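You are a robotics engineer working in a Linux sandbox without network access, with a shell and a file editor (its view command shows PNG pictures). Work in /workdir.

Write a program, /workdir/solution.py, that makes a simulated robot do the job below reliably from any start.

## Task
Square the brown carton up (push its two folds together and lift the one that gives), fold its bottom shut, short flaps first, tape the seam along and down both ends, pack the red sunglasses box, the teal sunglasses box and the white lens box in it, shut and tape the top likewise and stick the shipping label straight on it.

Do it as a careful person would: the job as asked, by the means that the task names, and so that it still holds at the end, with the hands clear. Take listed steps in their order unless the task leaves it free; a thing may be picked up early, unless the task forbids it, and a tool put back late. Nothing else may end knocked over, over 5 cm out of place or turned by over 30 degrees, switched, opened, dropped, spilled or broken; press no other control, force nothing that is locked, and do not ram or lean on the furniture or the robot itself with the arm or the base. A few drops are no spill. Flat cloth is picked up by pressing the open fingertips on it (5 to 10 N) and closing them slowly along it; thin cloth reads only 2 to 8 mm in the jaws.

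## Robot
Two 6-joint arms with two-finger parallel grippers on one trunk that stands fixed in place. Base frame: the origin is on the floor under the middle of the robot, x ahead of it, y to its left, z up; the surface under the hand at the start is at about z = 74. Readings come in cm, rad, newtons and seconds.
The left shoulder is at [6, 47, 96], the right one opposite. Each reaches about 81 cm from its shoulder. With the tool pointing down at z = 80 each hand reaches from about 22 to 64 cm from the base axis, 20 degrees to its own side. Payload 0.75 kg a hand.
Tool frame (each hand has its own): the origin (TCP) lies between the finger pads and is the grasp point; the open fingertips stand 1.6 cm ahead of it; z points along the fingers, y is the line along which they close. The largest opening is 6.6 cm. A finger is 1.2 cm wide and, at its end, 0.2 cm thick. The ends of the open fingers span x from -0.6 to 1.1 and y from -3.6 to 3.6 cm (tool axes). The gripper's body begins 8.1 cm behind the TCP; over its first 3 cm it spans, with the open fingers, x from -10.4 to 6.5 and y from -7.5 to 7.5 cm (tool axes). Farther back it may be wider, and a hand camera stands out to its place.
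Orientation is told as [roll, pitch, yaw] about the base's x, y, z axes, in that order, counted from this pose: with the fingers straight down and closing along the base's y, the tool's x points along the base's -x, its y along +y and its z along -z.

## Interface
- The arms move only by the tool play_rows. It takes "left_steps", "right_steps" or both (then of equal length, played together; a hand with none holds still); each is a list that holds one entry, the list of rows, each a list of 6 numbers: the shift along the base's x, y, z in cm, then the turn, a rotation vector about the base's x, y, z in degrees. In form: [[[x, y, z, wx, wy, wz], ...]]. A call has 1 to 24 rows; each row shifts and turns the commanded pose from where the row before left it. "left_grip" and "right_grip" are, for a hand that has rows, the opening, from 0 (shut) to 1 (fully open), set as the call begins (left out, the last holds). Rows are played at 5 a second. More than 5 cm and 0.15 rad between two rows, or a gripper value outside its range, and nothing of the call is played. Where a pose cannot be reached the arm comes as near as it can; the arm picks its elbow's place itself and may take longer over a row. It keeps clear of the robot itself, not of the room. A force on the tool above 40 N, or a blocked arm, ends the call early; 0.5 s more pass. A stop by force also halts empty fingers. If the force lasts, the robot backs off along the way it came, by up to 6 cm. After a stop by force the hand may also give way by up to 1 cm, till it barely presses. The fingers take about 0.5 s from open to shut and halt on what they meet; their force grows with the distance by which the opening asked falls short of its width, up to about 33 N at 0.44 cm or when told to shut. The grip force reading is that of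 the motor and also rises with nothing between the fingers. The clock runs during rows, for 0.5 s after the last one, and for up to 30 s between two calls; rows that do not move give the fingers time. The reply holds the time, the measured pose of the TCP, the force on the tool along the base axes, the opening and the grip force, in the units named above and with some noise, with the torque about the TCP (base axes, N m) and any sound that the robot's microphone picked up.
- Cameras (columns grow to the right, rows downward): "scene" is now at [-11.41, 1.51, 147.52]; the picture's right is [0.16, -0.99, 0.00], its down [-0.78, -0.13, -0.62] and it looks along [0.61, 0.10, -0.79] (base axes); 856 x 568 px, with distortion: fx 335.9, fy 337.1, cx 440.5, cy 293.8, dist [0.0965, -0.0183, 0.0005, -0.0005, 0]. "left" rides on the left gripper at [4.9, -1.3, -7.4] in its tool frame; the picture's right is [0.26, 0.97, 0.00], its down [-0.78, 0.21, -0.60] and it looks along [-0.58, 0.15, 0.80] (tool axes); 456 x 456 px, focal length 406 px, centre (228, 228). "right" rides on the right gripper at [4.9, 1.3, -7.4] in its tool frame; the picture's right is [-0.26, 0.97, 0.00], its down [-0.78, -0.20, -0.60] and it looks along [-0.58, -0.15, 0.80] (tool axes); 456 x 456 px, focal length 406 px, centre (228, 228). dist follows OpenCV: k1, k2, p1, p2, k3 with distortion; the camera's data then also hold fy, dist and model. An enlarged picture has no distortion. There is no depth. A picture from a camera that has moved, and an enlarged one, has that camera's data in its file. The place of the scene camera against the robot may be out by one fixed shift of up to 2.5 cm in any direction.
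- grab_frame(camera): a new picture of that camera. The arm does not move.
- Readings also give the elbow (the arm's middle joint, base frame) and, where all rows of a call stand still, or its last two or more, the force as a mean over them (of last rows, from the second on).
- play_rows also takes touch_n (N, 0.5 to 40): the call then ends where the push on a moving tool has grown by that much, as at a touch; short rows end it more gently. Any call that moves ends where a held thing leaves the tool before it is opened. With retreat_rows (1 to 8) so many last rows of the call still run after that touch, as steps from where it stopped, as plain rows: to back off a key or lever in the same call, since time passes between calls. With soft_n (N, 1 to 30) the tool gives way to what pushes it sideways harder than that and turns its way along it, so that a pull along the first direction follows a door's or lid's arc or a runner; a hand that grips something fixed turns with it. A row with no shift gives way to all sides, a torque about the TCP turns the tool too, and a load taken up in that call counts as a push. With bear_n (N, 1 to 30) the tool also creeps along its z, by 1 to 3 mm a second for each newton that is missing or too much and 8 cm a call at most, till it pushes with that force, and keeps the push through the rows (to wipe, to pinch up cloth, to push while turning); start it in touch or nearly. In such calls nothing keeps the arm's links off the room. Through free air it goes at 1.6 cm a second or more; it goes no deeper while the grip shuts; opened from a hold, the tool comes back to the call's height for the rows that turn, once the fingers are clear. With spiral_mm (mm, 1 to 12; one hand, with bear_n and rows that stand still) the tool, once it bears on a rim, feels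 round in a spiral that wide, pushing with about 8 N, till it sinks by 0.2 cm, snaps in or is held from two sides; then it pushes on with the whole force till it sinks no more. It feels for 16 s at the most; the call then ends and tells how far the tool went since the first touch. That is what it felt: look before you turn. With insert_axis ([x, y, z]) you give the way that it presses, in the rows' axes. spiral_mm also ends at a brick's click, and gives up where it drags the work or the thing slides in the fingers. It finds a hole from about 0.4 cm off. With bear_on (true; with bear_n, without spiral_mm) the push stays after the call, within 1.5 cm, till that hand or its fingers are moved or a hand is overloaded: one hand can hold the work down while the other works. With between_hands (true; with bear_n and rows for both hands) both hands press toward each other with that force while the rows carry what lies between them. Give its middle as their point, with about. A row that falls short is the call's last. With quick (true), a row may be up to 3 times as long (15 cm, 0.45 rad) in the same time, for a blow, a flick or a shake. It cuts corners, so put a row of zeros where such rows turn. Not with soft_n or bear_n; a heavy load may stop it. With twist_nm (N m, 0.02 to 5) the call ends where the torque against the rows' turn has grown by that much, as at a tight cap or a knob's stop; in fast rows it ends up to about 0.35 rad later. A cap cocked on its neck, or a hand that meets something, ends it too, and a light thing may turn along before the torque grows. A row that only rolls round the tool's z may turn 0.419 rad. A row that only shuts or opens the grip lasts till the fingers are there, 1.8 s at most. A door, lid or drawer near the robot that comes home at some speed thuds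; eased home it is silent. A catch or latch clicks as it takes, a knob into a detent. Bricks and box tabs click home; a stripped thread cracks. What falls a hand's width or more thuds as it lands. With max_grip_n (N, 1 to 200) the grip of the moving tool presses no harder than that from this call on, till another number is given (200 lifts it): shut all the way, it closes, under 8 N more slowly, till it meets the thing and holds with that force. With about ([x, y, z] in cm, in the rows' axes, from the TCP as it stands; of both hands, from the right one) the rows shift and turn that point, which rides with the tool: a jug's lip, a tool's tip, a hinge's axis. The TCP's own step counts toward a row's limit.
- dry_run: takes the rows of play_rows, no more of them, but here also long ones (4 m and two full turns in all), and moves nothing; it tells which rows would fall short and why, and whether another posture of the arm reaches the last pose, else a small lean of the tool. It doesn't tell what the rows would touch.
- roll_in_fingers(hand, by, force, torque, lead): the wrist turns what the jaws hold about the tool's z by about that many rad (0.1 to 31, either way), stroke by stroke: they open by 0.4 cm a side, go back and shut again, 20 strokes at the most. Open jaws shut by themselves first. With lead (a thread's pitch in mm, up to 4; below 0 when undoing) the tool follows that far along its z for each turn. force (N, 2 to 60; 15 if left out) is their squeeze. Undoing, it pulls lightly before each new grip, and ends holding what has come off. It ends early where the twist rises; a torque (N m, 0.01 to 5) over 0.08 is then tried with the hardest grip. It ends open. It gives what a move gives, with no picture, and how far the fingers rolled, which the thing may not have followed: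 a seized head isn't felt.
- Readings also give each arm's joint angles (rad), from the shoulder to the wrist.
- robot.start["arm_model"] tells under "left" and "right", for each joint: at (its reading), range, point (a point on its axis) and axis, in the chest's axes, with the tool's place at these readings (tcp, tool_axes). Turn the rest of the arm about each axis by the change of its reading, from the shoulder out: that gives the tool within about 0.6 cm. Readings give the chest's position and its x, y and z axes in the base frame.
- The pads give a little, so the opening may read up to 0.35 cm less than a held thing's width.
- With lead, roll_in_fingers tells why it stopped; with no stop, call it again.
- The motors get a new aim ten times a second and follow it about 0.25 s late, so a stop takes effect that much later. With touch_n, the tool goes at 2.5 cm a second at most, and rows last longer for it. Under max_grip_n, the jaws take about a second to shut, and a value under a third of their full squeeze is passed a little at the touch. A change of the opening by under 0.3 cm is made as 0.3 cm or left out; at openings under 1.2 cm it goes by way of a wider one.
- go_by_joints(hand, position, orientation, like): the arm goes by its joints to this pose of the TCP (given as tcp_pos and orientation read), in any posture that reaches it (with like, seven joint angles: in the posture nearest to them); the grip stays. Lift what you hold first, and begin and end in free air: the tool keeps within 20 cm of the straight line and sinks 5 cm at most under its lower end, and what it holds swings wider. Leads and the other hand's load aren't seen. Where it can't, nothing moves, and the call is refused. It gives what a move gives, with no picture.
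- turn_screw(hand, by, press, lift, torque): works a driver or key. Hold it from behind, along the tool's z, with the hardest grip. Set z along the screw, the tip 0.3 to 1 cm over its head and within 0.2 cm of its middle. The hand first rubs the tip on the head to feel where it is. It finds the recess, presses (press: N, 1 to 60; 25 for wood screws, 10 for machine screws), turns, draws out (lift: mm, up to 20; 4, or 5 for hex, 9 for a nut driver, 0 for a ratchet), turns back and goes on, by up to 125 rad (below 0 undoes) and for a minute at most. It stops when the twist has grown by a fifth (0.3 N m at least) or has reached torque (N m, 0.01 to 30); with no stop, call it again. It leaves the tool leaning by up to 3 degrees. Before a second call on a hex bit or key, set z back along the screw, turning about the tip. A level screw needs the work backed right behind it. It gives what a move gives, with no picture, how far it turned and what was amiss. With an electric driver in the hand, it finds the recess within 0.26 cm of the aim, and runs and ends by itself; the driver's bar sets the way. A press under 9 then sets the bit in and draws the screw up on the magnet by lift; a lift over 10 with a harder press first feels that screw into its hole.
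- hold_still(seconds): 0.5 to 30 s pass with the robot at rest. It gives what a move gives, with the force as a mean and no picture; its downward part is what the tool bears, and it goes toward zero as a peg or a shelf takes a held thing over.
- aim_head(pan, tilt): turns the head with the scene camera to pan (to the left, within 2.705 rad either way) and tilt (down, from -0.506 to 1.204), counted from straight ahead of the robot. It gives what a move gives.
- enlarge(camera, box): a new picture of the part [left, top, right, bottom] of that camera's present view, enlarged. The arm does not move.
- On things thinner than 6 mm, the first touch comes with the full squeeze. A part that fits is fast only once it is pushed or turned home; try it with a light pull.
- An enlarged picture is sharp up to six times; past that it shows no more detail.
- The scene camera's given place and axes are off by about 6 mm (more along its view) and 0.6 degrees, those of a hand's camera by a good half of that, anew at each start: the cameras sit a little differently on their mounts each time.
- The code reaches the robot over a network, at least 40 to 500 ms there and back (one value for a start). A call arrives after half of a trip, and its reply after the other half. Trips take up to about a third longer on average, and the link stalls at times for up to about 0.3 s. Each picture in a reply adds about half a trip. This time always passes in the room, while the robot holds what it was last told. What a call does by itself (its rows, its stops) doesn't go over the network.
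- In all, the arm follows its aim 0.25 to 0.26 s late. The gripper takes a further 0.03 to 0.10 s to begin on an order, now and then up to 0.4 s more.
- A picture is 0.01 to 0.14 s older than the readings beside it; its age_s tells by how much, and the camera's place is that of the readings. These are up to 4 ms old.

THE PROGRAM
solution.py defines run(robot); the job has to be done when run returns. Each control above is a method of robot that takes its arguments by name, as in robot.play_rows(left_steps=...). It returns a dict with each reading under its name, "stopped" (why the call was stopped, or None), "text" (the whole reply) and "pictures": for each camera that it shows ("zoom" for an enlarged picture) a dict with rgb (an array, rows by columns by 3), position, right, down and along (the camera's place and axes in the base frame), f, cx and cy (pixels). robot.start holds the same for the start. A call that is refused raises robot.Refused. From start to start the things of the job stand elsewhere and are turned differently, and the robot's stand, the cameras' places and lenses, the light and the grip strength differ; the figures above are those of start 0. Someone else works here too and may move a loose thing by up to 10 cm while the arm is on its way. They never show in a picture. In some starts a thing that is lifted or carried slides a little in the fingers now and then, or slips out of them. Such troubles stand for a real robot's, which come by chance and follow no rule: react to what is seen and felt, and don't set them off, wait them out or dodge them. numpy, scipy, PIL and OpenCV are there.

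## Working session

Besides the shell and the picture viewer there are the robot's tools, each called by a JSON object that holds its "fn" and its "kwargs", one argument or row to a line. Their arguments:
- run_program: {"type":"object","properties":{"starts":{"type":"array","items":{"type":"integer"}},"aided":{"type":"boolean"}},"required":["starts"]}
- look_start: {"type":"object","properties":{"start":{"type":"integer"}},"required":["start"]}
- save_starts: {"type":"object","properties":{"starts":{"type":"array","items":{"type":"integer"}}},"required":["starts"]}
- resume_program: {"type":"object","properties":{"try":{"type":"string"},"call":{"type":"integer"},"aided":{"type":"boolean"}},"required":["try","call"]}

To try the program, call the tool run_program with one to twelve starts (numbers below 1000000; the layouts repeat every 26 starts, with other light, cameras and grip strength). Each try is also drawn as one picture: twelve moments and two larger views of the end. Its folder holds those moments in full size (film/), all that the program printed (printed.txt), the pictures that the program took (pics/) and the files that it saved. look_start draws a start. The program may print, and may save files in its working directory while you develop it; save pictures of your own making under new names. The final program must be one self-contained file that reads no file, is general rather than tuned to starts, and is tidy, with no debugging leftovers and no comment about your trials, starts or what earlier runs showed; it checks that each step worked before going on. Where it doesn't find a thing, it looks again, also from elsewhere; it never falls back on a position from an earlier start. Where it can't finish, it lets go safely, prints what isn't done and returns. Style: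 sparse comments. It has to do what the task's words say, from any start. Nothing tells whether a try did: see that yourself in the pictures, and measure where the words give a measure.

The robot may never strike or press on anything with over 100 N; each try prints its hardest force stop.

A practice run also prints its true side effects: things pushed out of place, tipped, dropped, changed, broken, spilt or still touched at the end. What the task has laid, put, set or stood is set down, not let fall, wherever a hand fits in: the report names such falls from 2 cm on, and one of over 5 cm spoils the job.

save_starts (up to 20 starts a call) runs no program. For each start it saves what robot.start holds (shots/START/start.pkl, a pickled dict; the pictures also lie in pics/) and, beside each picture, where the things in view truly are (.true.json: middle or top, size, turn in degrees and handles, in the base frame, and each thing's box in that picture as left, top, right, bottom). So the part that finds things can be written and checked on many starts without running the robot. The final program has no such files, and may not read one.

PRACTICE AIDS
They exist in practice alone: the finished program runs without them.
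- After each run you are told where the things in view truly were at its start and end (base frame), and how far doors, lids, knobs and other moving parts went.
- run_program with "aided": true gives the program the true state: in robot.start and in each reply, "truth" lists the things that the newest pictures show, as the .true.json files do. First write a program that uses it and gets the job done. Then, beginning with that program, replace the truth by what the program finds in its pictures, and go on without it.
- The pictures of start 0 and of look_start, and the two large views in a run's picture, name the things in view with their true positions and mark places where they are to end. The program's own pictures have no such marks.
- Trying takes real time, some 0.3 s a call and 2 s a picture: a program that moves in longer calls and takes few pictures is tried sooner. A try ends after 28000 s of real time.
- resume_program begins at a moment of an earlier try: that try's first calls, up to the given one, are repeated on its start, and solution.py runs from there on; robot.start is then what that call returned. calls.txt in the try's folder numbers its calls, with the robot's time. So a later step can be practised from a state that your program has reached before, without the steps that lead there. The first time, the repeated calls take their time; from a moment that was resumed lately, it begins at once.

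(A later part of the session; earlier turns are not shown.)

{"fn": "run_program", "kwargs": {
  "starts": [84,85,86,87,88,89,90,91,92,93,94,95]
}}

```text
start 84: the program ran to its end; ended at 2412 s after 1110 calls; force stops 0; side effects: none; picture: runs/113_start84/film.png
truly, at the start (base frame, cm): red sunglasses box middle [35.3, 15.3, 76.1], turned -17.0 degrees; brown carton inside top [29.2, -7.0, 82.8], turned -94.0 degrees; teal sunglasses box middle [34.1, 31.2, 76.1], turned 171.0 degrees; white lens box middle [56.8, 9.3, 76.0], turned 125.0 degrees; shipping label middle [56.7, 26.7, 81.5], turned -102.0 degrees; label feeder middle [59.2, 26.2, 77.7], turned -102.0 degrees; brown carton left bottom flap middle [25.0, -3.2, 74.9], turned to 0.0 degrees (shut 90.0, open 0.0); brown carton left wall middle [33.9, -3.8, 74.9], turned to 2.0 degrees (shut 90.0, open 0.0); brown carton front bottom flap middle [24.3, -6.7, 74.2], turned to 0.0 degrees (shut 90.0, open 0.0); brown carton left top flap middle [42.9, -4.4, 74.9], turned to 0.0 degrees (shut 90.0, open 0.0); brown carton back bottom flap middle [23.2, -23.6, 75.2], turned to 0.0 degrees (shut 90.0, open 0.0); brown carton back wall middle [32.5, -24.3, 75.2], turned to 178.0 degrees (shut 90.0, open 0.0); brown carton front top flap middle [43.0, -8.0, 74.2], turned to 0.0 degrees (shut 90.0, open 0.0); brown carton back top flap middle [41.9, -24.9, 75.2], turned to 0.0 degrees (shut 90.0, open 0.0)
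truly, at the end (base frame, cm): brown carton middle [43.6, -6.3, 79.2], turned -38.0 degrees; shipping label middle [35.3, -16.1, 84.5], turned -130.0 degrees; red tape gun middle [51.6, -43.8, 76.9], turned 5.0 degrees; brown carton back wall middle [33.0, -20.0, 79.2], turned to 90.5 degrees (shut 90.0, open 0.0); brown carton back top flap middle [35.7, -16.7, 84.3], turned to 90.1 degrees (shut 90.0, open 0.0)
truly, parts that move: brown carton left bottom flap turns from 90 (shut) to 0 (open) degrees: 0 at the start, -13.9 to 127.4 on the way, 89.7 at the end; brown carton left wall turns from 90 (shut) to 0 (open) degrees: 2 at the start, 2 to 131.2 on the way, 89.4 at the end; brown carton front bottom flap turns from 90 (shut) to 0 (open) degrees: 0 at the start, -1.5 to 90.3 on the way, 90 at the end; brown carton left top flap turns from 90 (shut) to 0 (open) degrees: 0 at the start, -3.6 to 124.7 on the way, 89.9 at the end; brown carton back bottom flap turns from 90 (shut) to 0 (open) degrees: 0 at the start, -16.6 to 90.3 on the way, 90 at the end; brown carton back wall turns from 90 (shut) to 0 (open) degrees: 178 at the start, 48.8 to 178 on the way, 90.5 at the end; brown carton front top flap turns from 90 (shut) to 0 (open) degrees: 0 at the start, -4.5 to 90.3 on the way, 90.2 at the end; brown carton back top flap turns from 90 (shut) to 0 (open) degrees: 0 at the start, -2.3 to 90.3 on the way, 90.1 at the end
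tape: stopped in row 6 (right hand): the held thing left the tool; the commanded pose is now the measured one
stick: the label isn't in the hand
UNDONE [] cpu 101

start 85: the program ran to its end; ended at 2173 s after 1047 calls; force stops 0; side effects: none; picture: runs/113_start85/film.png
truly, at the start (base frame, cm): red sunglasses box middle [37.7, 12.0, 76.1], turned -19.0 degrees; brown carton inside top [41.2, -7.4, 82.8], turned -114.0 degrees; teal sunglasses box middle [42.5, 31.5, 76.1], turned -176.0 degrees; white lens box middle [57.3, 9.9, 76.0], turned -144.0 degrees; shipping label middle [60.6, 25.6, 81.5], turned -78.0 degrees; brown carton front bottom flap middle [36.6, -5.4, 74.2], turned to 0.0 degrees (shut 90.0, open 0.0); brown carton left bottom flap middle [38.4, -2.4, 74.9], turned to 0.0 degrees (shut 90.0, open 0.0); brown carton back bottom flap middle [29.8, -21.0, 75.2], turned to 0.0 degrees (shut 90.0, open 0.0); brown carton left wall middle [46.7, -6.0, 74.9], turned to 2.0 degrees (shut 90.0, open 0.0); brown carton back wall middle [38.4, -24.8, 75.2], turned to 178.0 degrees (shut 90.0, open 0.0); label feeder middle [63.1, 26.2, 77.7], turned -78.0 degrees; brown carton left top flap middle [54.9, -9.7, 74.9], turned to 0.0 degrees (shut 90.0, open 0.0); brown carton front top flap middle [53.8, -13.0, 74.2], turned to 0.0 degrees (shut 90.0, open 0.0); brown carton back top flap middle [46.9, -28.6, 75.2], turned to 0.0 degrees (shut 90.0, open 0.0)
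truly, at the end (base frame, cm): brown carton middle [43.9, -6.1, 79.2], turned -36.0 degrees; shipping label middle [36.6, -15.8, 84.5], turned -122.0 degrees; red tape gun middle [48.9, -45.5, 76.9], turned 20.0 degrees; brown carton back wall middle [33.9, -20.3, 79.2], turned to 90.5 degrees (shut 90.0, open 0.0); brown carton back top flap middle [36.4, -16.7, 84.3], turned to 90.0 degrees (shut 90.0, open 0.0)
truly, parts that move: brown carton front bottom flap turns from 90 (shut) to 0 (open) degrees: 0 at the start, -1.6 to 90.3 on the way, 90 at the end; brown carton left bottom flap turns from 90 (shut) to 0 (open) degrees: 0 at the start, -13.1 to 127 on the way, 89.7 at the end; brown carton back bottom flap turns from 90 (shut) to 0 (open) degrees: 0 at the start, -9.5 to 90.3 on the way, 90 at the end; brown carton left wall turns from 90 (shut) to 0 (open) degrees: 2 at the start, 2 to 130.7 on the way, 89.5 at the end; brown carton back wall turns from 90 (shut) to 0 (open) degrees: 178 at the start, 49.3 to 178 on the way, 90.5 at the end; brown carton left top flap turns from 90 (shut) to 0 (open) degrees: 0 at the start, -4.2 to 124.6 on the way, 89.9 at the end; brown carton front top flap turns from 90 (shut) to 0 (open) degrees: 0 at the start, -6 to 90.3 on the way, 90.2 at the end; brown carton back top flap turns from 90 (shut) to 0 (open) degrees: 0 at the start, -3.7 to 90.3 on the way, 90 at the end
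UNDONE [] cpu 92

start 86: the program ran to its end; ended at 1432 s after 713 calls; force stops 0; side effects: none; picture: runs/113_start86/film.png
truly, at the start (base frame, cm): red sunglasses box middle [54.0, 15.4, 76.1], turned 93.0 degrees; brown carton inside top [30.2, -18.8, 82.8], turned -81.0 degrees; teal sunglasses box middle [35.2, 6.8, 76.1], turned -70.0 degrees; white lens box middle [50.8, 1.2, 76.0], turned -177.0 degrees; shipping label middle [63.0, 13.2, 81.5], turned -93.0 degrees; brown carton left wall middle [34.0, -14.6, 74.9], turned to 2.0 degrees (shut 90.0, open 0.0); brown carton left top flap middle [42.9, -13.1, 74.9], turned to 0.0 degrees (shut 90.0, open 0.0); brown carton front top flap middle [43.8, -16.5, 74.2], turned to 0.0 degrees (shut 90.0, open 0.0); brown carton left bottom flap middle [25.1, -16.0, 74.9], turned to 0.0 degrees (shut 90.0, open 0.0); brown carton front bottom flap middle [25.3, -19.6, 74.2], turned to 0.0 degrees (shut 90.0, open 0.0); brown carton back wall middle [37.3, -34.8, 75.2], turned to 178.0 degrees (shut 90.0, open 0.0); brown carton back top flap middle [46.6, -33.3, 75.2], turned to 0.0 degrees (shut 90.0, open 0.0); brown carton back bottom flap middle [28.1, -36.3, 75.2], turned to 0.0 degrees (shut 90.0, open 0.0)
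truly, at the end (base frame, cm): brown carton middle [52.0, -4.1, 87.6], turned -31.0 degrees; red sunglasses box middle [34.2, 26.7, 76.1], turned -172.0 degrees; brown carton inside top [56.5, 3.3, 92.1], turned -31.0 degrees; teal sunglasses box middle [55.4, 26.2, 76.1], turned -1.0 degrees; white lens box middle [42.0, 19.1, 76.0], turned 179.0 degrees; shipping label middle [64.7, 16.4, 81.5], turned -102.0 degrees; red tape gun middle [46.9, -62.9, 76.9], turned 15.0 degrees
truly, parts that move: brown carton left wall turns from 90 (shut) to 0 (open) degrees: 2 at the start, 2 to 129.3 on the way, 89.6 at the end; brown carton left top flap turns from 90 (shut) to 0 (open) degrees: 0 at the start, -0.1 to 0.1 on the way, -0 at the end; brown carton front top flap turns from 90 (shut) to 0 (open) degrees: 0 at the start, -5.1 to 3 on the way, -0.9 at the end; brown carton left bottom flap turns from 90 (shut) to 0 (open) degrees: 0 at the start, -13.6 to 126.7 on the way, 89.9 at the end; brown carton front bottom flap turns from 90 (shut) to 0 (open) degrees: 0 at the start, -1.9 to 90.3 on the way, 90.1 at the end; brown carton back wall turns from 90 (shut) to 0 (open) degrees: 178 at the start, 50.7 to 178 on the way, 90.4 at the end; brown carton back top flap turns from 90 (shut) to 0 (open) degrees: 0 at the start, -0.4 to 5.9 on the way, 1.7 at the end; brown carton back bottom flap turns from 90 (shut) to 0 (open) degrees: 0 at the start, -32.5 to 90.3 on the way, 90.2 at the end
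turn_over: the carton has been moved
turn_over: the fingers have missed a flap
turn_over: the fingers have missed a flap
turn_over: the fingers have missed a flap
turn_over: the arms find no way to work together there
turn_over: the arms find no way to work together there
turn_over: the arms find no way to work together there
UNDONE ['turn the carton over (the arms find no way to work together there)', 'pack the boxes', 'fold the top shut', 'tape the top', 'put the tape gun back', 'stick the label on'] cpu 92

start 87: the program ran to its end; ended at 2227 s after 1076 calls; force stops 0; side effects: none; picture: runs/113_start87/film.png
truly, at the start (base frame, cm): brown carton middle [32.8, -13.4, 74.2], turned -91.0 degrees; red sunglasses box middle [34.0, 13.1, 76.1], turned 162.0 degrees; brown carton inside top [28.3, -13.4, 82.8], turned -91.0 degrees; teal sunglasses box middle [34.0, 27.5, 76.1], turned -138.0 degrees; white lens box middle [53.1, 3.5, 76.0], turned 58.0 degrees; shipping label middle [59.8, 19.1, 81.5], turned -89.0 degrees; brown carton left bottom flap middle [23.8, -9.8, 74.9], turned to 0.0 degrees (shut 90.0, open 0.0); brown carton left wall middle [32.8, -9.9, 74.9], turned to 2.0 degrees (shut 90.0, open 0.0); brown carton front bottom flap middle [23.4, -13.3, 74.2], turned to 0.0 degrees (shut 90.0, open 0.0); brown carton left top flap middle [41.8, -10.0, 74.9], turned to 0.0 degrees (shut 90.0, open 0.0); brown carton back bottom flap middle [23.2, -30.3, 75.2], turned to 0.0 degrees (shut 90.0, open 0.0); brown carton front top flap middle [42.2, -13.5, 74.2], turned to 0.0 degrees (shut 90.0, open 0.0); brown carton back wall middle [32.6, -30.4, 75.2], turned to 178.0 degrees (shut 90.0, open 0.0); brown carton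 back top flap middle [42.0, -30.5, 75.2], turned to 0.0 degrees (shut 90.0, open 0.0)
truly, at the end (base frame, cm): brown carton middle [43.5, -7.2, 79.2], turned -38.0 degrees; shipping label middle [35.2, -17.4, 84.5], turned -128.0 degrees; red tape gun middle [49.6, -48.9, 76.9], turned 14.0 degrees; brown carton back top flap middle [35.6, -17.6, 84.3], turned to 90.1 degrees (shut 90.0, open 0.0); brown carton back wall middle [33.0, -21.0, 79.2], turned to 90.6 degrees (shut 90.0, open 0.0); brown carton right top flap middle [44.4, -19.0, 83.9], turned to 89.9 degrees (shut 90.0, open 0.0)
truly, parts that move: brown carton left bottom flap turns from 90 (shut) to 0 (open) degrees: 0 at the start, -10.6 to 127 on the way, 89.7 at the end; brown carton left wall turns from 90 (shut) to 0 (open) degrees: 2 at the start, 2 to 131.3 on the way, 89.4 at the end; brown carton front bottom flap turns from 90 (shut) to 0 (open) degrees: 0 at the start, -2.4 to 90.3 on the way, 90 at the end; brown carton left top flap turns from 90 (shut) to 0 (open) degrees: 0 at the start, -5.7 to 124.6 on the way, 89.9 at the end; brown carton back bottom flap turns from 90 (shut) to 0 (open) degrees: 0 at the start, -30.2 to 90.3 on the way, 90 at the end; brown carton front top flap turns from 90 (shut) to 0 (open) degrees: 0 at the start, -5 to 90.3 on the way, 90.2 at the end; brown carton back wall turns from 90 (shut) to 0 (open) degrees: 178 at the start, 48.7 to 178 on the way, 90.6 at the end; brown carton back top flap turns from 90 (shut) to 0 (open) degrees: 0 at the start, -2.1 to 90.3 on the way, 90.1 at the end
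UNDONE [] cpu 97

start 88: the program ran to its end; ended at 2327 s after 1225 calls; force stops 0; side effects: none; picture: runs/113_start88/film.png
truly, at the start (base frame, cm): brown carton middle [41.5, -16.8, 74.2], turned -64.0 degrees; red sunglasses box middle [39.6, 10.4, 76.1], turned 24.0 degrees; brown carton inside top [37.5, -18.7, 82.8], turned -64.0 degrees; teal sunglasses box middle [40.3, 24.4, 76.1], turned 176.0 degrees; white lens box middle [60.5, 2.2, 76.0], turned 22.0 degrees; shipping label middle [62.9, 14.1, 81.5], turned -83.0 degrees; brown carton back wall middle [48.9, -32.1, 75.2], turned to 178.0 degrees (shut 90.0, open 0.0); brown carton back bottom flap middle [40.5, -36.2, 75.2], turned to 0.0 degrees (shut 90.0, open 0.0); brown carton front bottom flap middle [33.1, -20.9, 74.2], turned to 0.0 degrees (shut 90.0, open 0.0); brown carton left wall middle [40.0, -13.6, 74.9], turned to 2.0 degrees (shut 90.0, open 0.0); brown carton back top flap middle [57.4, -28.0, 75.2], turned to 0.0 degrees (shut 90.0, open 0.0); brown carton left bottom flap middle [31.9, -17.5, 74.9], turned to 0.0 degrees (shut 90.0, open 0.0); brown carton front top flap middle [50.0, -12.7, 74.2], turned to 0.0 degrees (shut 90.0, open 0.0); brown carton left top flap middle [48.1, -9.7, 74.9], turned to 0.0 degrees (shut 90.0, open 0.0); red tape gun middle [49.2, -54.7, 76.9], turned 16.0 degrees; carton leaflet middle [79.7, -28.0, 87.3], turned -86.0 degrees
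truly, at the end (base frame, cm): brown carton middle [43.3, -8.1, 79.2], turned -43.0 degrees; shipping label middle [34.0, -16.6, 84.5], turned -131.0 degrees; red tape gun middle [50.5, -54.8, 76.9], turned 13.0 degrees; brown carton back top flap middle [34.5, -17.7, 84.3], turned to 90.2 degrees (shut 90.0, open 0.0); brown carton back wall middle [31.5, -20.9, 79.2], turned to 90.3 degrees (shut 90.0, open 0.0); brown carton right top flap middle [43.2, -19.9, 83.9], turned to 89.9 degrees (shut 90.0, open 0.0)
truly, parts that move: brown carton back wall turns from 90 (shut) to 0 (open) degrees: 178 at the start, 50.1 to 178 on the way, 90.3 at the end; brown carton back bottom flap turns from 90 (shut) to 0 (open) degrees: 0 at the start, -11.8 to 90.3 on the way, 90 at the end; brown carton front bottom flap turns from 90 (shut) to 0 (open) degrees: 0 at the start, -14 to 90.3 on the way, 90 at the end; brown carton left wall turns from 90 (shut) to 0 (open) degrees: 2 at the start, 2 to 129.9 on the way, 89.7 at the end; brown carton back top flap turns from 90 (shut) to 0 (open) degrees: 0 at the start, -1.4 to 90.3 on the way, 90.2 at the end; brown carton left bottom flap turns from 90 (shut) to 0 (open) degrees: 0 at the start, -14 to 126.9 on the way, 89.7 at the end; brown carton front top flap turns from 90 (shut) to 0 (open) degrees: 0 at the start, -5.4 to 90.3 on the way, 90.2 at the end; brown carton left top flap turns from 90 (shut) to 0 (open) degrees: 0 at the start, -3.2 to 124.6 on the way, 89.9 at the end
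UNDONE [] cpu 112

start 89: the program ran to its end; ended at 2909 s after 1386 calls; force stops 2, the hardest at 50 N; side effects: none; picture: runs/113_start89/film.png
truly, at the start (base frame, cm): brown carton middle [52.0, -16.3, 74.2], turned -96.0 degrees; red sunglasses box middle [36.3, 0.8, 76.1], turned 5.0 degrees; brown carton inside top [47.6, -15.8, 82.8], turned -96.0 degrees; teal sunglasses box middle [33.9, 21.5, 76.1], turned 29.0 degrees; white lens box middle [53.4, 3.0, 76.0], turned -3.0 degrees; shipping label middle [60.9, 14.0, 81.5], turned -90.0 degrees; brown carton left bottom flap middle [43.4, -11.9, 74.9], turned to 0.0 degrees (shut 90.0, open 0.0); brown carton front bottom flap middle [42.7, -15.3, 74.2], turned to 0.0 degrees (shut 90.0, open 0.0); brown carton left wall middle [52.4, -12.8, 74.9], turned to 2.0 degrees (shut 90.0, open 0.0); brown carton back bottom flap middle [40.9, -32.2, 75.2], turned to 0.0 degrees (shut 90.0, open 0.0); brown carton right bottom flap middle [40.9, -35.8, 74.5], turned to -0.0 degrees (shut 90.0, open 0.0); brown carton back wall middle [50.2, -33.2, 75.2], turned to 178.0 degrees (shut 90.0, open 0.0); brown carton left top flap middle [61.3, -13.8, 74.9], turned to 0.0 degrees (shut 90.0, open 0.0); brown carton front top flap middle [61.4, -17.3, 74.2], turned to 0.0 degrees (shut 90.0, open 0.0); label feeder middle [63.5, 14.0, 77.7], turned -90.0 degrees; brown carton back top flap middle [59.6, -34.2, 75.2], turned to 0.0 degrees (shut 90.0, open 0.0)
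truly, at the end (base frame, cm): brown carton middle [44.1, -8.6, 79.2], turned -45.0 degrees; shipping label middle [35.4, -17.1, 84.5], turned -141.0 degrees; red tape gun middle [48.1, -56.9, 76.9], turned 10.0 degrees; brown carton back top flap middle [34.8, -17.8, 84.3], turned to 90.1 degrees (shut 90.0, open 0.0); brown carton back wall middle [31.7, -20.8, 79.2], turned to 90.1 degrees (shut 90.0, open 0.0); brown carton right top flap middle [43.4, -20.3, 83.9], turned to 89.9 degrees (shut 90.0, open 0.0); brown carton right wall middle [46.5, -23.4, 79.2], turned to 89.9 degrees (shut 90.0, open 0.0)
truly, parts that move: brown carton left bottom flap turns from 90 (shut) to 0 (open) degrees: 0 at the start, -17.8 to 126.2 on the way, 89.7 at the end; brown carton front bottom flap turns from 90 (shut) to 0 (open) degrees: 0 at the start, -2.9 to 90.3 on the way, 90 at the end; brown carton left wall turns from 90 (shut) to 0 (open) degrees: 2 at the start, 2 to 128.2 on the way, 89.9 at the end; brown carton back bottom flap turns from 90 (shut) to 0 (open) degrees: 0 at the start, -13.8 to 90.3 on the way, 90 at the end; brown carton right bottom flap turns from 90 (shut) to 0 (open) degrees: -0 at the start, -2.4 to 132.7 on the way, 89.7 at the end; brown carton back wall turns from 90 (shut) to 0 (open) degrees: 178 at the start, 51.8 to 178 on the way, 90.1 at the end; brown carton left top flap turns from 90 (shut) to 0 (open) degrees: 0 at the start, -3.5 to 124.4 on the way, 89.9 at the end; brown carton front top flap turns from 90 (shut) to 0 (open) degrees: 0 at the start, -6.1 to 90.3 on the way, 90.2 at the end
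prepare: the white box isn't where it was
tape: stopped in row 16 (right hand): the held thing left the tool; the commanded pose is now the measured one
fill: stopped in row 2 (left hand): the force on the tool passed its limit at 48 N (the readings are from after the stop); the commanded pose is now the measured one
fill: stopped in row 2 (left hand): the force on the tool passed its limit at 50 N (the readings are from after the stop); the commanded pose is now the measured one
UNDONE [] cpu 116

start 90: the program ran to its end; ended at 2398 s after 1120 calls; force stops 0; side effects: sample teal on the floor; picture: runs/113_start90/film.png
truly, at the start (base frame, cm): brown carton middle [42.9, -26.6, 74.2], turned -78.0 degrees; red sunglasses box middle [52.6, -5.2, 76.1], turned 14.0 degrees; brown carton inside top [38.6, -27.5, 82.8], turned -78.0 degrees; teal sunglasses box middle [33.4, 7.8, 76.1], turned -60.0 degrees; white lens box middle [45.9, 10.3, 76.0], turned 35.0 degrees; shipping label middle [62.6, 12.6, 81.5], turned -87.0 degrees; brown carton left bottom flap middle [33.4, -25.0, 74.9], turned to 0.0 degrees (shut 90.0, open 0.0); brown carton left wall middle [42.2, -23.2, 74.9], turned to 2.0 degrees (shut 90.0, open 0.0); brown carton front bottom flap middle [33.8, -28.6, 74.2], turned to 0.0 degrees (shut 90.0, open 0.0); brown carton left top flap middle [51.0, -21.3, 74.9], turned to 0.0 degrees (shut 90.0, open 0.0); brown carton front top flap middle [52.1, -24.6, 74.2], turned to 0.0 degrees (shut 90.0, open 0.0); brown carton back bottom flap middle [37.3, -45.2, 75.2], turned to 0.0 degrees (shut 90.0, open 0.0); brown carton back wall middle [46.5, -43.2, 75.2], turned to 178.0 degrees (shut 90.0, open 0.0);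 brown carton back top flap middle [55.7, -41.3, 75.2], turned to 0.0 degrees (shut 90.0, open 0.0)
truly, at the end (base frame, cm): brown carton middle [42.8, 4.8, 79.3], turned -59.0 degrees; red sunglasses box middle [49.8, 20.1, 76.1], turned 67.0 degrees; white lens box middle [30.2, 26.4, 76.0], turned 1.0 degrees; shipping label middle [62.6, 12.6, 81.5], turned -87.0 degrees; red tape gun middle [53.1, -59.7, 76.9], turned -3.0 degrees
truly, parts that move: brown carton left bottom flap turns from 90 (shut) to 0 (open) degrees: 0 at the start, -12.8 to 89.9 on the way, 89.9 at the end; brown carton left wall turns from 90 (shut) to 0 (open) degrees: 2 at the start, 2 to 131.7 on the way, 89.2 at the end; brown carton front bottom flap turns from 90 (shut) to 0 (open) degrees: 0 at the start, 0 to 89.9 on the way, 89.9 at the end; brown carton left top flap turns from 90 (shut) to 0 (open) degrees: 0 at the start, -1.4 to 0.8 on the way, 0.8 at the end; brown carton front top flap turns from 90 (shut) to 0 (open) degrees: 0 at the start, -0.1 to 4 on the way, -0.1 at the end; brown carton back bottom flap turns from 90 (shut) to 0 (open) degrees: 0 at the start, -42.8 to 90.1 on the way, 90.1 at the end; brown carton back wall turns from 90 (shut) to 0 (open) degrees: 178 at the start, 48.3 to 178 on the way, 90.8 at the end; brown carton back top flap turns from 90 (shut) to 0 (open) degrees: 0 at the start, -0.2 to 1 on the way, 1 at the end
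prepare: stopped in row 5 (left hand): the held thing left the tool; the commanded pose is now the measured one
prepare: the arms find no way to work together there
prepare: a pose is out of reach
tape: stopped in row 19 (right hand): the held thing left the tool; the commanded pose is now the measured one
fill: a box isn't to be seen
fill: a box isn't to be seen
fill: a box isn't to be seen
fill: a box isn't to be seen
fill: a box isn't to be seen
fill: a box isn't to be seen
fill: a box isn't to be seen
UNDONE ["pack the boxes (a box isn't to be seen)", 'fold the top shut', 'tape the top', 'put the tape gun back', 'stick the label on'] cpu 129

start 91: the program ran to its end; ended at 2295 s after 1133 calls; force stops 0; side effects: none; picture: runs/113_start91/film.png
truly, at the start (base frame, cm): brown carton middle [38.5, -19.9, 74.2], turned -85.0 degrees; red sunglasses box middle [39.8, -3.1, 76.1], turned 0.0 degrees; brown carton inside top [34.0, -20.3, 82.8], turned -85.0 degrees; teal sunglasses box middle [44.4, 14.4, 76.1], turned 98.0 degrees; white lens box middle [32.5, 6.3, 76.0], turned -103.0 degrees; shipping label middle [56.5, 7.5, 81.5], turned -54.0 degrees; brown carton left wall middle [38.2, -16.4, 74.9], turned to 2.0 degrees (shut 90.0, open 0.0); brown carton front bottom flap middle [29.1, -20.7, 74.2], turned to 0.0 degrees (shut 90.0, open 0.0); brown carton left bottom flap middle [29.2, -17.2, 74.9], turned to 0.0 degrees (shut 90.0, open 0.0); brown carton back wall middle [39.9, -36.8, 75.2], turned to 178.0 degrees (shut 90.0, open 0.0); brown carton back bottom flap middle [30.6, -37.6, 75.2], turned to 0.0 degrees (shut 90.0, open 0.0); brown carton front top flap middle [47.8, -19.1, 74.2], turned to 0.0 degrees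 (shut 90.0, open 0.0); brown carton left top flap middle [47.1, -15.6, 74.9], turned to 0.0 degrees (shut 90.0, open 0.0); brown carton back top flap middle [49.3, -36.0, 75.2], turned to 0.0 degrees (shut 90.0, open 0.0); carton leaflet middle [73.5, -28.1, 87.3], turned -98.0 degrees; label feeder middle [58.6, 9.1, 77.7], turned -54.0 degrees
truly, at the end (base frame, cm): brown carton middle [41.6, -7.3, 79.2], turned -36.0 degrees; teal sunglasses box middle [30.6, -16.2, 76.8], turned 145.0 degrees; shipping label middle [32.8, -17.2, 84.5], turned -123.0 degrees; red tape gun middle [41.4, -67.0, 76.9], turned -6.0 degrees; brown carton back top flap middle [34.1, -18.0, 84.3], turned to 90.0 degrees (shut 90.0, open 0.0); brown carton back wall middle [31.6, -21.5, 79.2], turned to 90.5 degrees (shut 90.0, open 0.0); brown carton right top flap middle [43.0, -19.0, 83.9], turned to 89.9 degrees (shut 90.0, open 0.0)
truly, parts that move: brown carton left wall turns from 90 (shut) to 0 (open) degrees: 2 at the start, 2 to 133.8 on the way, 89.5 at the end; brown carton front bottom flap turns from 90 (shut) to 0 (open) degrees: 0 at the start, 0 to 90.3 on the way, 90 at the end; brown carton left bottom flap turns from 90 (shut) to 0 (open) degrees: 0 at the start, -15.1 to 127.3 on the way, 89.7 at the end; brown carton back wall turns from 90 (shut) to 0 (open) degrees: 178 at the start, 46.2 to 178 on the way, 90.5 at the end; brown carton back bottom flap turns from 90 (shut) to 0 (open) degrees: 0 at the start, -19.3 to 90.3 on the way, 90 at the end; brown carton front top flap turns from 90 (shut) to 0 (open) degrees: 0 at the start, -2.8 to 90.3 on the way, 90.2 at the end; brown carton left top flap turns from 90 (shut) to 0 (open) degrees: 0 at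 the start, -3.2 to 124.6 on the way, 89.9 at the end; brown carton back top flap turns from 90 (shut) to 0 (open) degrees: 0 at the start, -2.7 to 90.3 on the way, 90 at the end
prepare: the red box isn't where it was
stick: the label isn't in the hand
UNDONE [] cpu 103

start 92: the program ran to its end; ended at 2184 s after 1120 calls; force stops 0; side effects: none; picture: runs/113_start92/film.png
truly, at the start (base frame, cm): brown carton middle [49.2, -7.9, 74.2], turned -86.0 degrees; red sunglasses box middle [40.9, 12.4, 76.1], turned -17.0 degrees; brown carton inside top [44.7, -8.2, 82.8], turned -86.0 degrees; teal sunglasses box middle [56.2, 28.2, 76.1], turned -22.0 degrees; white lens box middle [38.5, 26.2, 76.0], turned -139.0 degrees; shipping label middle [70.1, 21.4, 81.5], turned -95.0 degrees; brown carton left bottom flap middle [40.0, -5.1, 74.9], turned to 0.0 degrees (shut 90.0, open 0.0); brown carton front bottom flap middle [39.8, -8.6, 74.2], turned to 0.0 degrees (shut 90.0, open 0.0); brown carton left wall middle [48.9, -4.4, 74.9], turned to 2.0 degrees (shut 90.0, open 0.0); brown carton back bottom flap middle [41.1, -25.5, 75.2], turned to 0.0 degrees (shut 90.0, open 0.0); brown carton left top flap middle [57.9, -3.7, 74.9], turned to 0.0 degrees (shut 90.0, open 0.0); brown carton back wall middle [50.5, -24.8, 75.2], turned to 178.0 degrees (shut 90.0, open 0.0); brown carton front top flap middle [58.5, -7.2, 74.2], turned to 0.0 degrees (shut 90.0, open 0.0); brown carton back top flap middle [59.8, -24.1, 75.2], turned to 0.0 degrees (shut 90.0, open 0.0); label feeder middle [72.7, 21.1, 77.7], turned -95.0 degrees
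truly, at the end (base frame, cm): brown carton middle [44.1, -6.5, 79.2], turned -38.0 degrees; shipping label middle [36.2, -16.0, 84.5], turned -129.0 degrees; red tape gun middle [54.0, -47.6, 76.9], turned 20.0 degrees; brown carton back wall middle [33.4, -20.2, 79.2], turned to 90.0 degrees (shut 90.0, open 0.0); brown carton back top flap middle [36.0, -16.8, 84.3], turned to 90.1 degrees (shut 90.0, open 0.0)
truly, parts that move: brown carton left bottom flap turns from 90 (shut) to 0 (open) degrees: 0 at the start, -13.5 to 128 on the way, 89.7 at the end; brown carton front bottom flap turns from 90 (shut) to 0 (open) degrees: 0 at the start, -0.6 to 90.3 on the way, 90 at the end; brown carton left wall turns from 90 (shut) to 0 (open) degrees: 2 at the start, 2 to 130.7 on the way, 90 at the end; brown carton back bottom flap turns from 90 (shut) to 0 (open) degrees: 0 at the start, -6.2 to 90.3 on the way, 90 at the end; brown carton left top flap turns from 90 (shut) to 0 (open) degrees: 0 at the start, -3.4 to 124.6 on the way, 89.9 at the end; brown carton back wall turns from 90 (shut) to 0 (open) degrees: 178 at the start, 49.3 to 178 on the way, 90 at the end; brown carton front top flap turns from 90 (shut) to 0 (open) degrees: 0 at the start, -5.5 to 90.3 on the way, 90.2 at the end; brown carton back top flap turns from 90 (shut) to 0 (open) degrees: 0 at the start, -0.5 to 90.3 on the way, 90.1 at the end
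UNDONE [] cpu 94

start 93: the program ran to its end; ended at 2163 s after 1167 calls; force stops 0; side effects: none; picture: runs/113_start93/film.png
truly, at the start (base frame, cm): red sunglasses box middle [33.4, 19.5, 76.1], turned -2.0 degrees; brown carton inside top [35.4, -1.0, 82.8], turned -90.0 degrees; teal sunglasses box middle [35.8, 29.2, 76.1], turned 3.0 degrees; white lens box middle [46.1, 19.8, 76.0], turned 89.0 degrees; shipping label middle [55.9, 29.0, 81.5], turned -90.0 degrees; label feeder middle [58.5, 29.0, 77.7], turned -90.0 degrees; brown carton front bottom flap middle [30.5, -1.0, 74.2], turned to 0.0 degrees (shut 90.0, open 0.0); brown carton left bottom flap middle [30.9, 2.5, 74.9], turned to 0.0 degrees (shut 90.0, open 0.0); brown carton back bottom flap middle [30.5, -18.0, 75.2], turned to 0.0 degrees (shut 90.0, open 0.0); brown carton left wall middle [39.9, 2.5, 74.9], turned to 2.0 degrees (shut 90.0, open 0.0); brown carton back wall middle [39.9, -18.0, 75.2], turned to 178.0 degrees (shut 90.0, open 0.0); brown carton left top flap middle [48.9, 2.5, 74.9], turned to 0.0 degrees (shut 90.0, open 0.0); brown carton front top flap middle [49.3, -1.0, 74.2], turned to 0.0 degrees (shut 90.0, open 0.0); brown carton back top flap middle [49.3, -18.0, 75.2], turned to 0.0 degrees (shut 90.0, open 0.0)
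truly, at the end (base frame, cm): brown carton middle [43.9, -6.6, 79.2], turned -40.0 degrees; shipping label middle [35.9, -16.1, 84.5], turned -132.0 degrees; red tape gun middle [42.5, -41.1, 76.9], turned 20.0 degrees; brown carton back top flap middle [35.5, -16.7, 84.3], turned to 90.1 degrees (shut 90.0, open 0.0); brown carton back wall middle [32.7, -19.9, 79.2], turned to 90.6 degrees (shut 90.0, open 0.0); brown carton right top flap middle [44.2, -18.4, 83.9], turned to 89.9 degrees (shut 90.0, open 0.0)
truly, parts that move: brown carton front bottom flap turns from 90 (shut) to 0 (open) degrees: 0 at the start, 0 to 90.3 on the way, 90 at the end; brown carton left bottom flap turns from 90 (shut) to 0 (open) degrees: 0 at the start, -14.2 to 127.1 on the way, 89.7 at the end; brown carton back bottom flap turns from 90 (shut) to 0 (open) degrees: 0 at the start, -12.9 to 90.3 on the way, 90 at the end; brown carton left wall turns from 90 (shut) to 0 (open) degrees: 2 at the start, 2 to 131 on the way, 89.4 at the end; brown carton back wall turns from 90 (shut) to 0 (open) degrees: 178 at the start, 49.1 to 178 on the way, 90.6 at the end; brown carton left top flap turns from 90 (shut) to 0 (open) degrees: 0 at the start, -4.2 to 124.6 on the way, 89.9 at the end; brown carton front top flap turns from 90 (shut) to 0 (open) degrees: 0 at the start, -2.7 to 90.3 on the way, 90.2 at the end; brown carton back top flap turns from 90 (shut) to 0 (open) degrees: 0 at the start, -1.3 to 90.3 on the way, 90.1 at the end
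prepare: stopped in row 5 (left hand): the held thing left the tool; the commanded pose is now the measured one
stick: the label isn't in the hand
UNDONE [] cpu 114

start 94: the program ran to its end; ended at 803 s after 397 calls; force stops 1, the hardest at 40 N; side effects: none; picture: runs/113_start94/film.png
truly, at the start (base frame, cm): red sunglasses box middle [35.2, -4.5, 76.1], turned 25.0 degrees; brown carton inside top [35.5, -26.0, 82.8], turned -90.0 degrees; teal sunglasses box middle [33.2, 14.0, 76.1], turned -87.0 degrees; white lens box middle [60.0, -8.6, 76.0], turned 116.0 degrees; shipping label middle [55.9, 4.0, 81.5], turned -90.0 degrees; label feeder middle [58.5, 4.0, 77.7], turned -90.0 degrees; brown carton left bottom flap middle [30.9, -22.5, 74.9], turned to 0.0 degrees (shut 90.0, open 0.0); brown carton left wall middle [39.9, -22.5, 74.9], turned to 2.0 degrees (shut 90.0, open 0.0); brown carton front bottom flap middle [30.5, -26.0, 74.2], turned to 0.0 degrees (shut 90.0, open 0.0); brown carton left top flap middle [48.9, -22.5, 74.9], turned to 0.0 degrees (shut 90.0, open 0.0); brown carton front top flap middle [49.3, -26.0, 74.2], turned to 0.0 degrees (shut 90.0, open 0.0); brown carton back bottom flap middle [30.5, -43.0, 75.2], turned to 0.0 degrees (shut 90.0, open 0.0); brown carton back wall middle [39.9, -43.0, 75.2], turned to 178.0 degrees (shut 90.0, open 0.0); brown carton back top flap middle [49.3, -43.0, 75.2], turned to 0.0 degrees (shut 90.0, open 0.0)
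truly, at the end (base frame, cm): brown carton middle [57.0, 18.6, 79.6], turned -98.0 degrees; red sunglasses box middle [50.8, 21.1, 76.1], turned -1.0 degrees; brown carton inside top [52.6, 21.2, 87.9], turned -98.0 degrees; teal sunglasses box middle [30.7, 21.0, 76.1], turned -2.0 degrees; white lens box middle [43.1, 9.6, 77.5], turned -104.0 degrees; shipping label middle [55.9, 4.0, 81.5], turned -90.0 degrees; red tape gun middle [42.3, -67.1, 76.9], turned 10.0 degrees
truly, parts that move: brown carton left bottom flap turns from 90 (shut) to 0 (open) degrees: 0 at the start, 0 to 0.3 on the way, 0.1 at the end; brown carton left wall turns from 90 (shut) to 0 (open) degrees: 2 at the start, 2 to 2.5 on the way, 2 at the end; brown carton front bottom flap turns from 90 (shut) to 0 (open) degrees: 0 at the start, 0 to 0.2 on the way, 0.2 at the end; brown carton left top flap turns from 90 (shut) to 0 (open) degrees: 0 at the start, 0 to 0.1 on the way, 0.1 at the end; brown carton front top flap turns from 90 (shut) to 0 (open) degrees: 0 at the start, 0 to 0.1 on the way, 0 at the end; brown carton back bottom flap turns from 90 (shut) to 0 (open) degrees: 0 at the start, 0 to 0.3 on the way, 0.3 at the end; brown carton back wall turns from 90 (shut) to 0 (open) degrees: 178 at the start, 177.5 to 178 on the way, 178 at the end; brown carton back top flap turns from 90 (shut) to 0 (open) degrees: 0 at the start, -0.4 to 0 on the way, -0.4 at the end
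stand: stopped in row 11 (left hand): the force on the tool passed its limit at 40 N (the readings are from after the stop); the commanded pose is now the measured one
stand: the carton has been moved
stand: no table beside the carton
stand: no table beside the carton
stand: no table beside the carton
stand: no table beside the carton
stand: no table beside the carton
UNDONE ['square the carton up (no table beside the carton)', 'fold the bottom shut', 'tape the bottom', 'put the tape gun back', 'turn the carton over', 'pack the boxes', 'fold the top shut', 'tape the top', 'stick the label on'] cpu 64

start 95: the program ran to its end; ended at 2619 s after 1260 calls; force stops 0; side effects: none; picture: runs/113_start95/film.png
truly, at the start (base frame, cm): red sunglasses box middle [36.3, 14.0, 76.1], turned -19.0 degrees; brown carton inside top [35.5, -4.6, 82.8], turned -99.0 degrees; teal sunglasses box middle [38.4, 29.5, 76.1], turned -28.0 degrees; white lens box middle [58.6, 8.5, 76.0], turned -96.0 degrees; shipping label middle [53.4, 27.5, 81.5], turned -79.0 degrees; label feeder middle [55.9, 28.0, 77.7], turned -79.0 degrees; brown carton back bottom flap middle [28.1, -20.6, 75.2], turned to 0.0 degrees (shut 90.0, open 0.0); brown carton back wall middle [37.3, -22.0, 75.2], turned to 178.0 degrees (shut 90.0, open 0.0); brown carton front bottom flap middle [30.7, -3.8, 74.2], turned to 0.0 degrees (shut 90.0, open 0.0); brown carton left bottom flap middle [31.6, -0.4, 74.9], turned to 0.0 degrees (shut 90.0, open 0.0); brown carton left wall middle [40.5, -1.8, 74.9], turned to 2.0 degrees (shut 90.0, open 0.0); brown carton back top flap middle [46.6, -23.5, 75.2], turned to 0.0 degrees (shut 90.0, open 0.0); brown carton front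 top flap middle [49.2, -6.7, 74.2], turned to 0.0 degrees (shut 90.0, open 0.0); brown carton left top flap middle [49.4, -3.2, 74.9], turned to 0.0 degrees (shut 90.0, open 0.0)
truly, at the end (base frame, cm): brown carton middle [44.0, -7.8, 79.2], turned -41.0 degrees; shipping label middle [35.6, -17.3, 84.5], turned -131.0 degrees; red tape gun middle [52.1, -44.9, 76.9], turned 18.0 degrees; brown carton back top flap middle [35.6, -17.7, 84.3], turned to 90.1 degrees (shut 90.0, open 0.0); brown carton back wall middle [32.7, -21.0, 79.2], turned to 90.4 degrees (shut 90.0, open 0.0); brown carton right top flap middle [44.3, -19.5, 83.9], turned to 89.9 degrees (shut 90.0, open 0.0)
truly, parts that move: brown carton back bottom flap turns from 90 (shut) to 0 (open) degrees: 0 at the start, -18.9 to 90.3 on the way, 90 at the end; brown carton back wall turns from 90 (shut) to 0 (open) degrees: 178 at the start, 50 to 178 on the way, 90.4 at the end; brown carton front bottom flap turns from 90 (shut) to 0 (open) degrees: 0 at the start, -2.3 to 90.3 on the way, 90 at the end; brown carton left bottom flap turns from 90 (shut) to 0 (open) degrees: 0 at the start, -13.9 to 127.6 on the way, 89.7 at the end; brown carton left wall turns from 90 (shut) to 0 (open) degrees: 2 at the start, 2 to 130 on the way, 89.6 at the end; brown carton back top flap turns from 90 (shut) to 0 (open) degrees: 0 at the start, -2.4 to 90.3 on the way, 90.1 at the end; brown carton front top flap turns from 90 (shut) to 0 (open) degrees: 0 at the start, -5.4 to 90.3 on the way, 90.2 at the end; brown carton left top flap turns from 90 (shut) to 0 (open) degrees: 0 at the start, -2.8 to 124.6 on the way, 89.9 at the end
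UNDONE [] cpu 105
```

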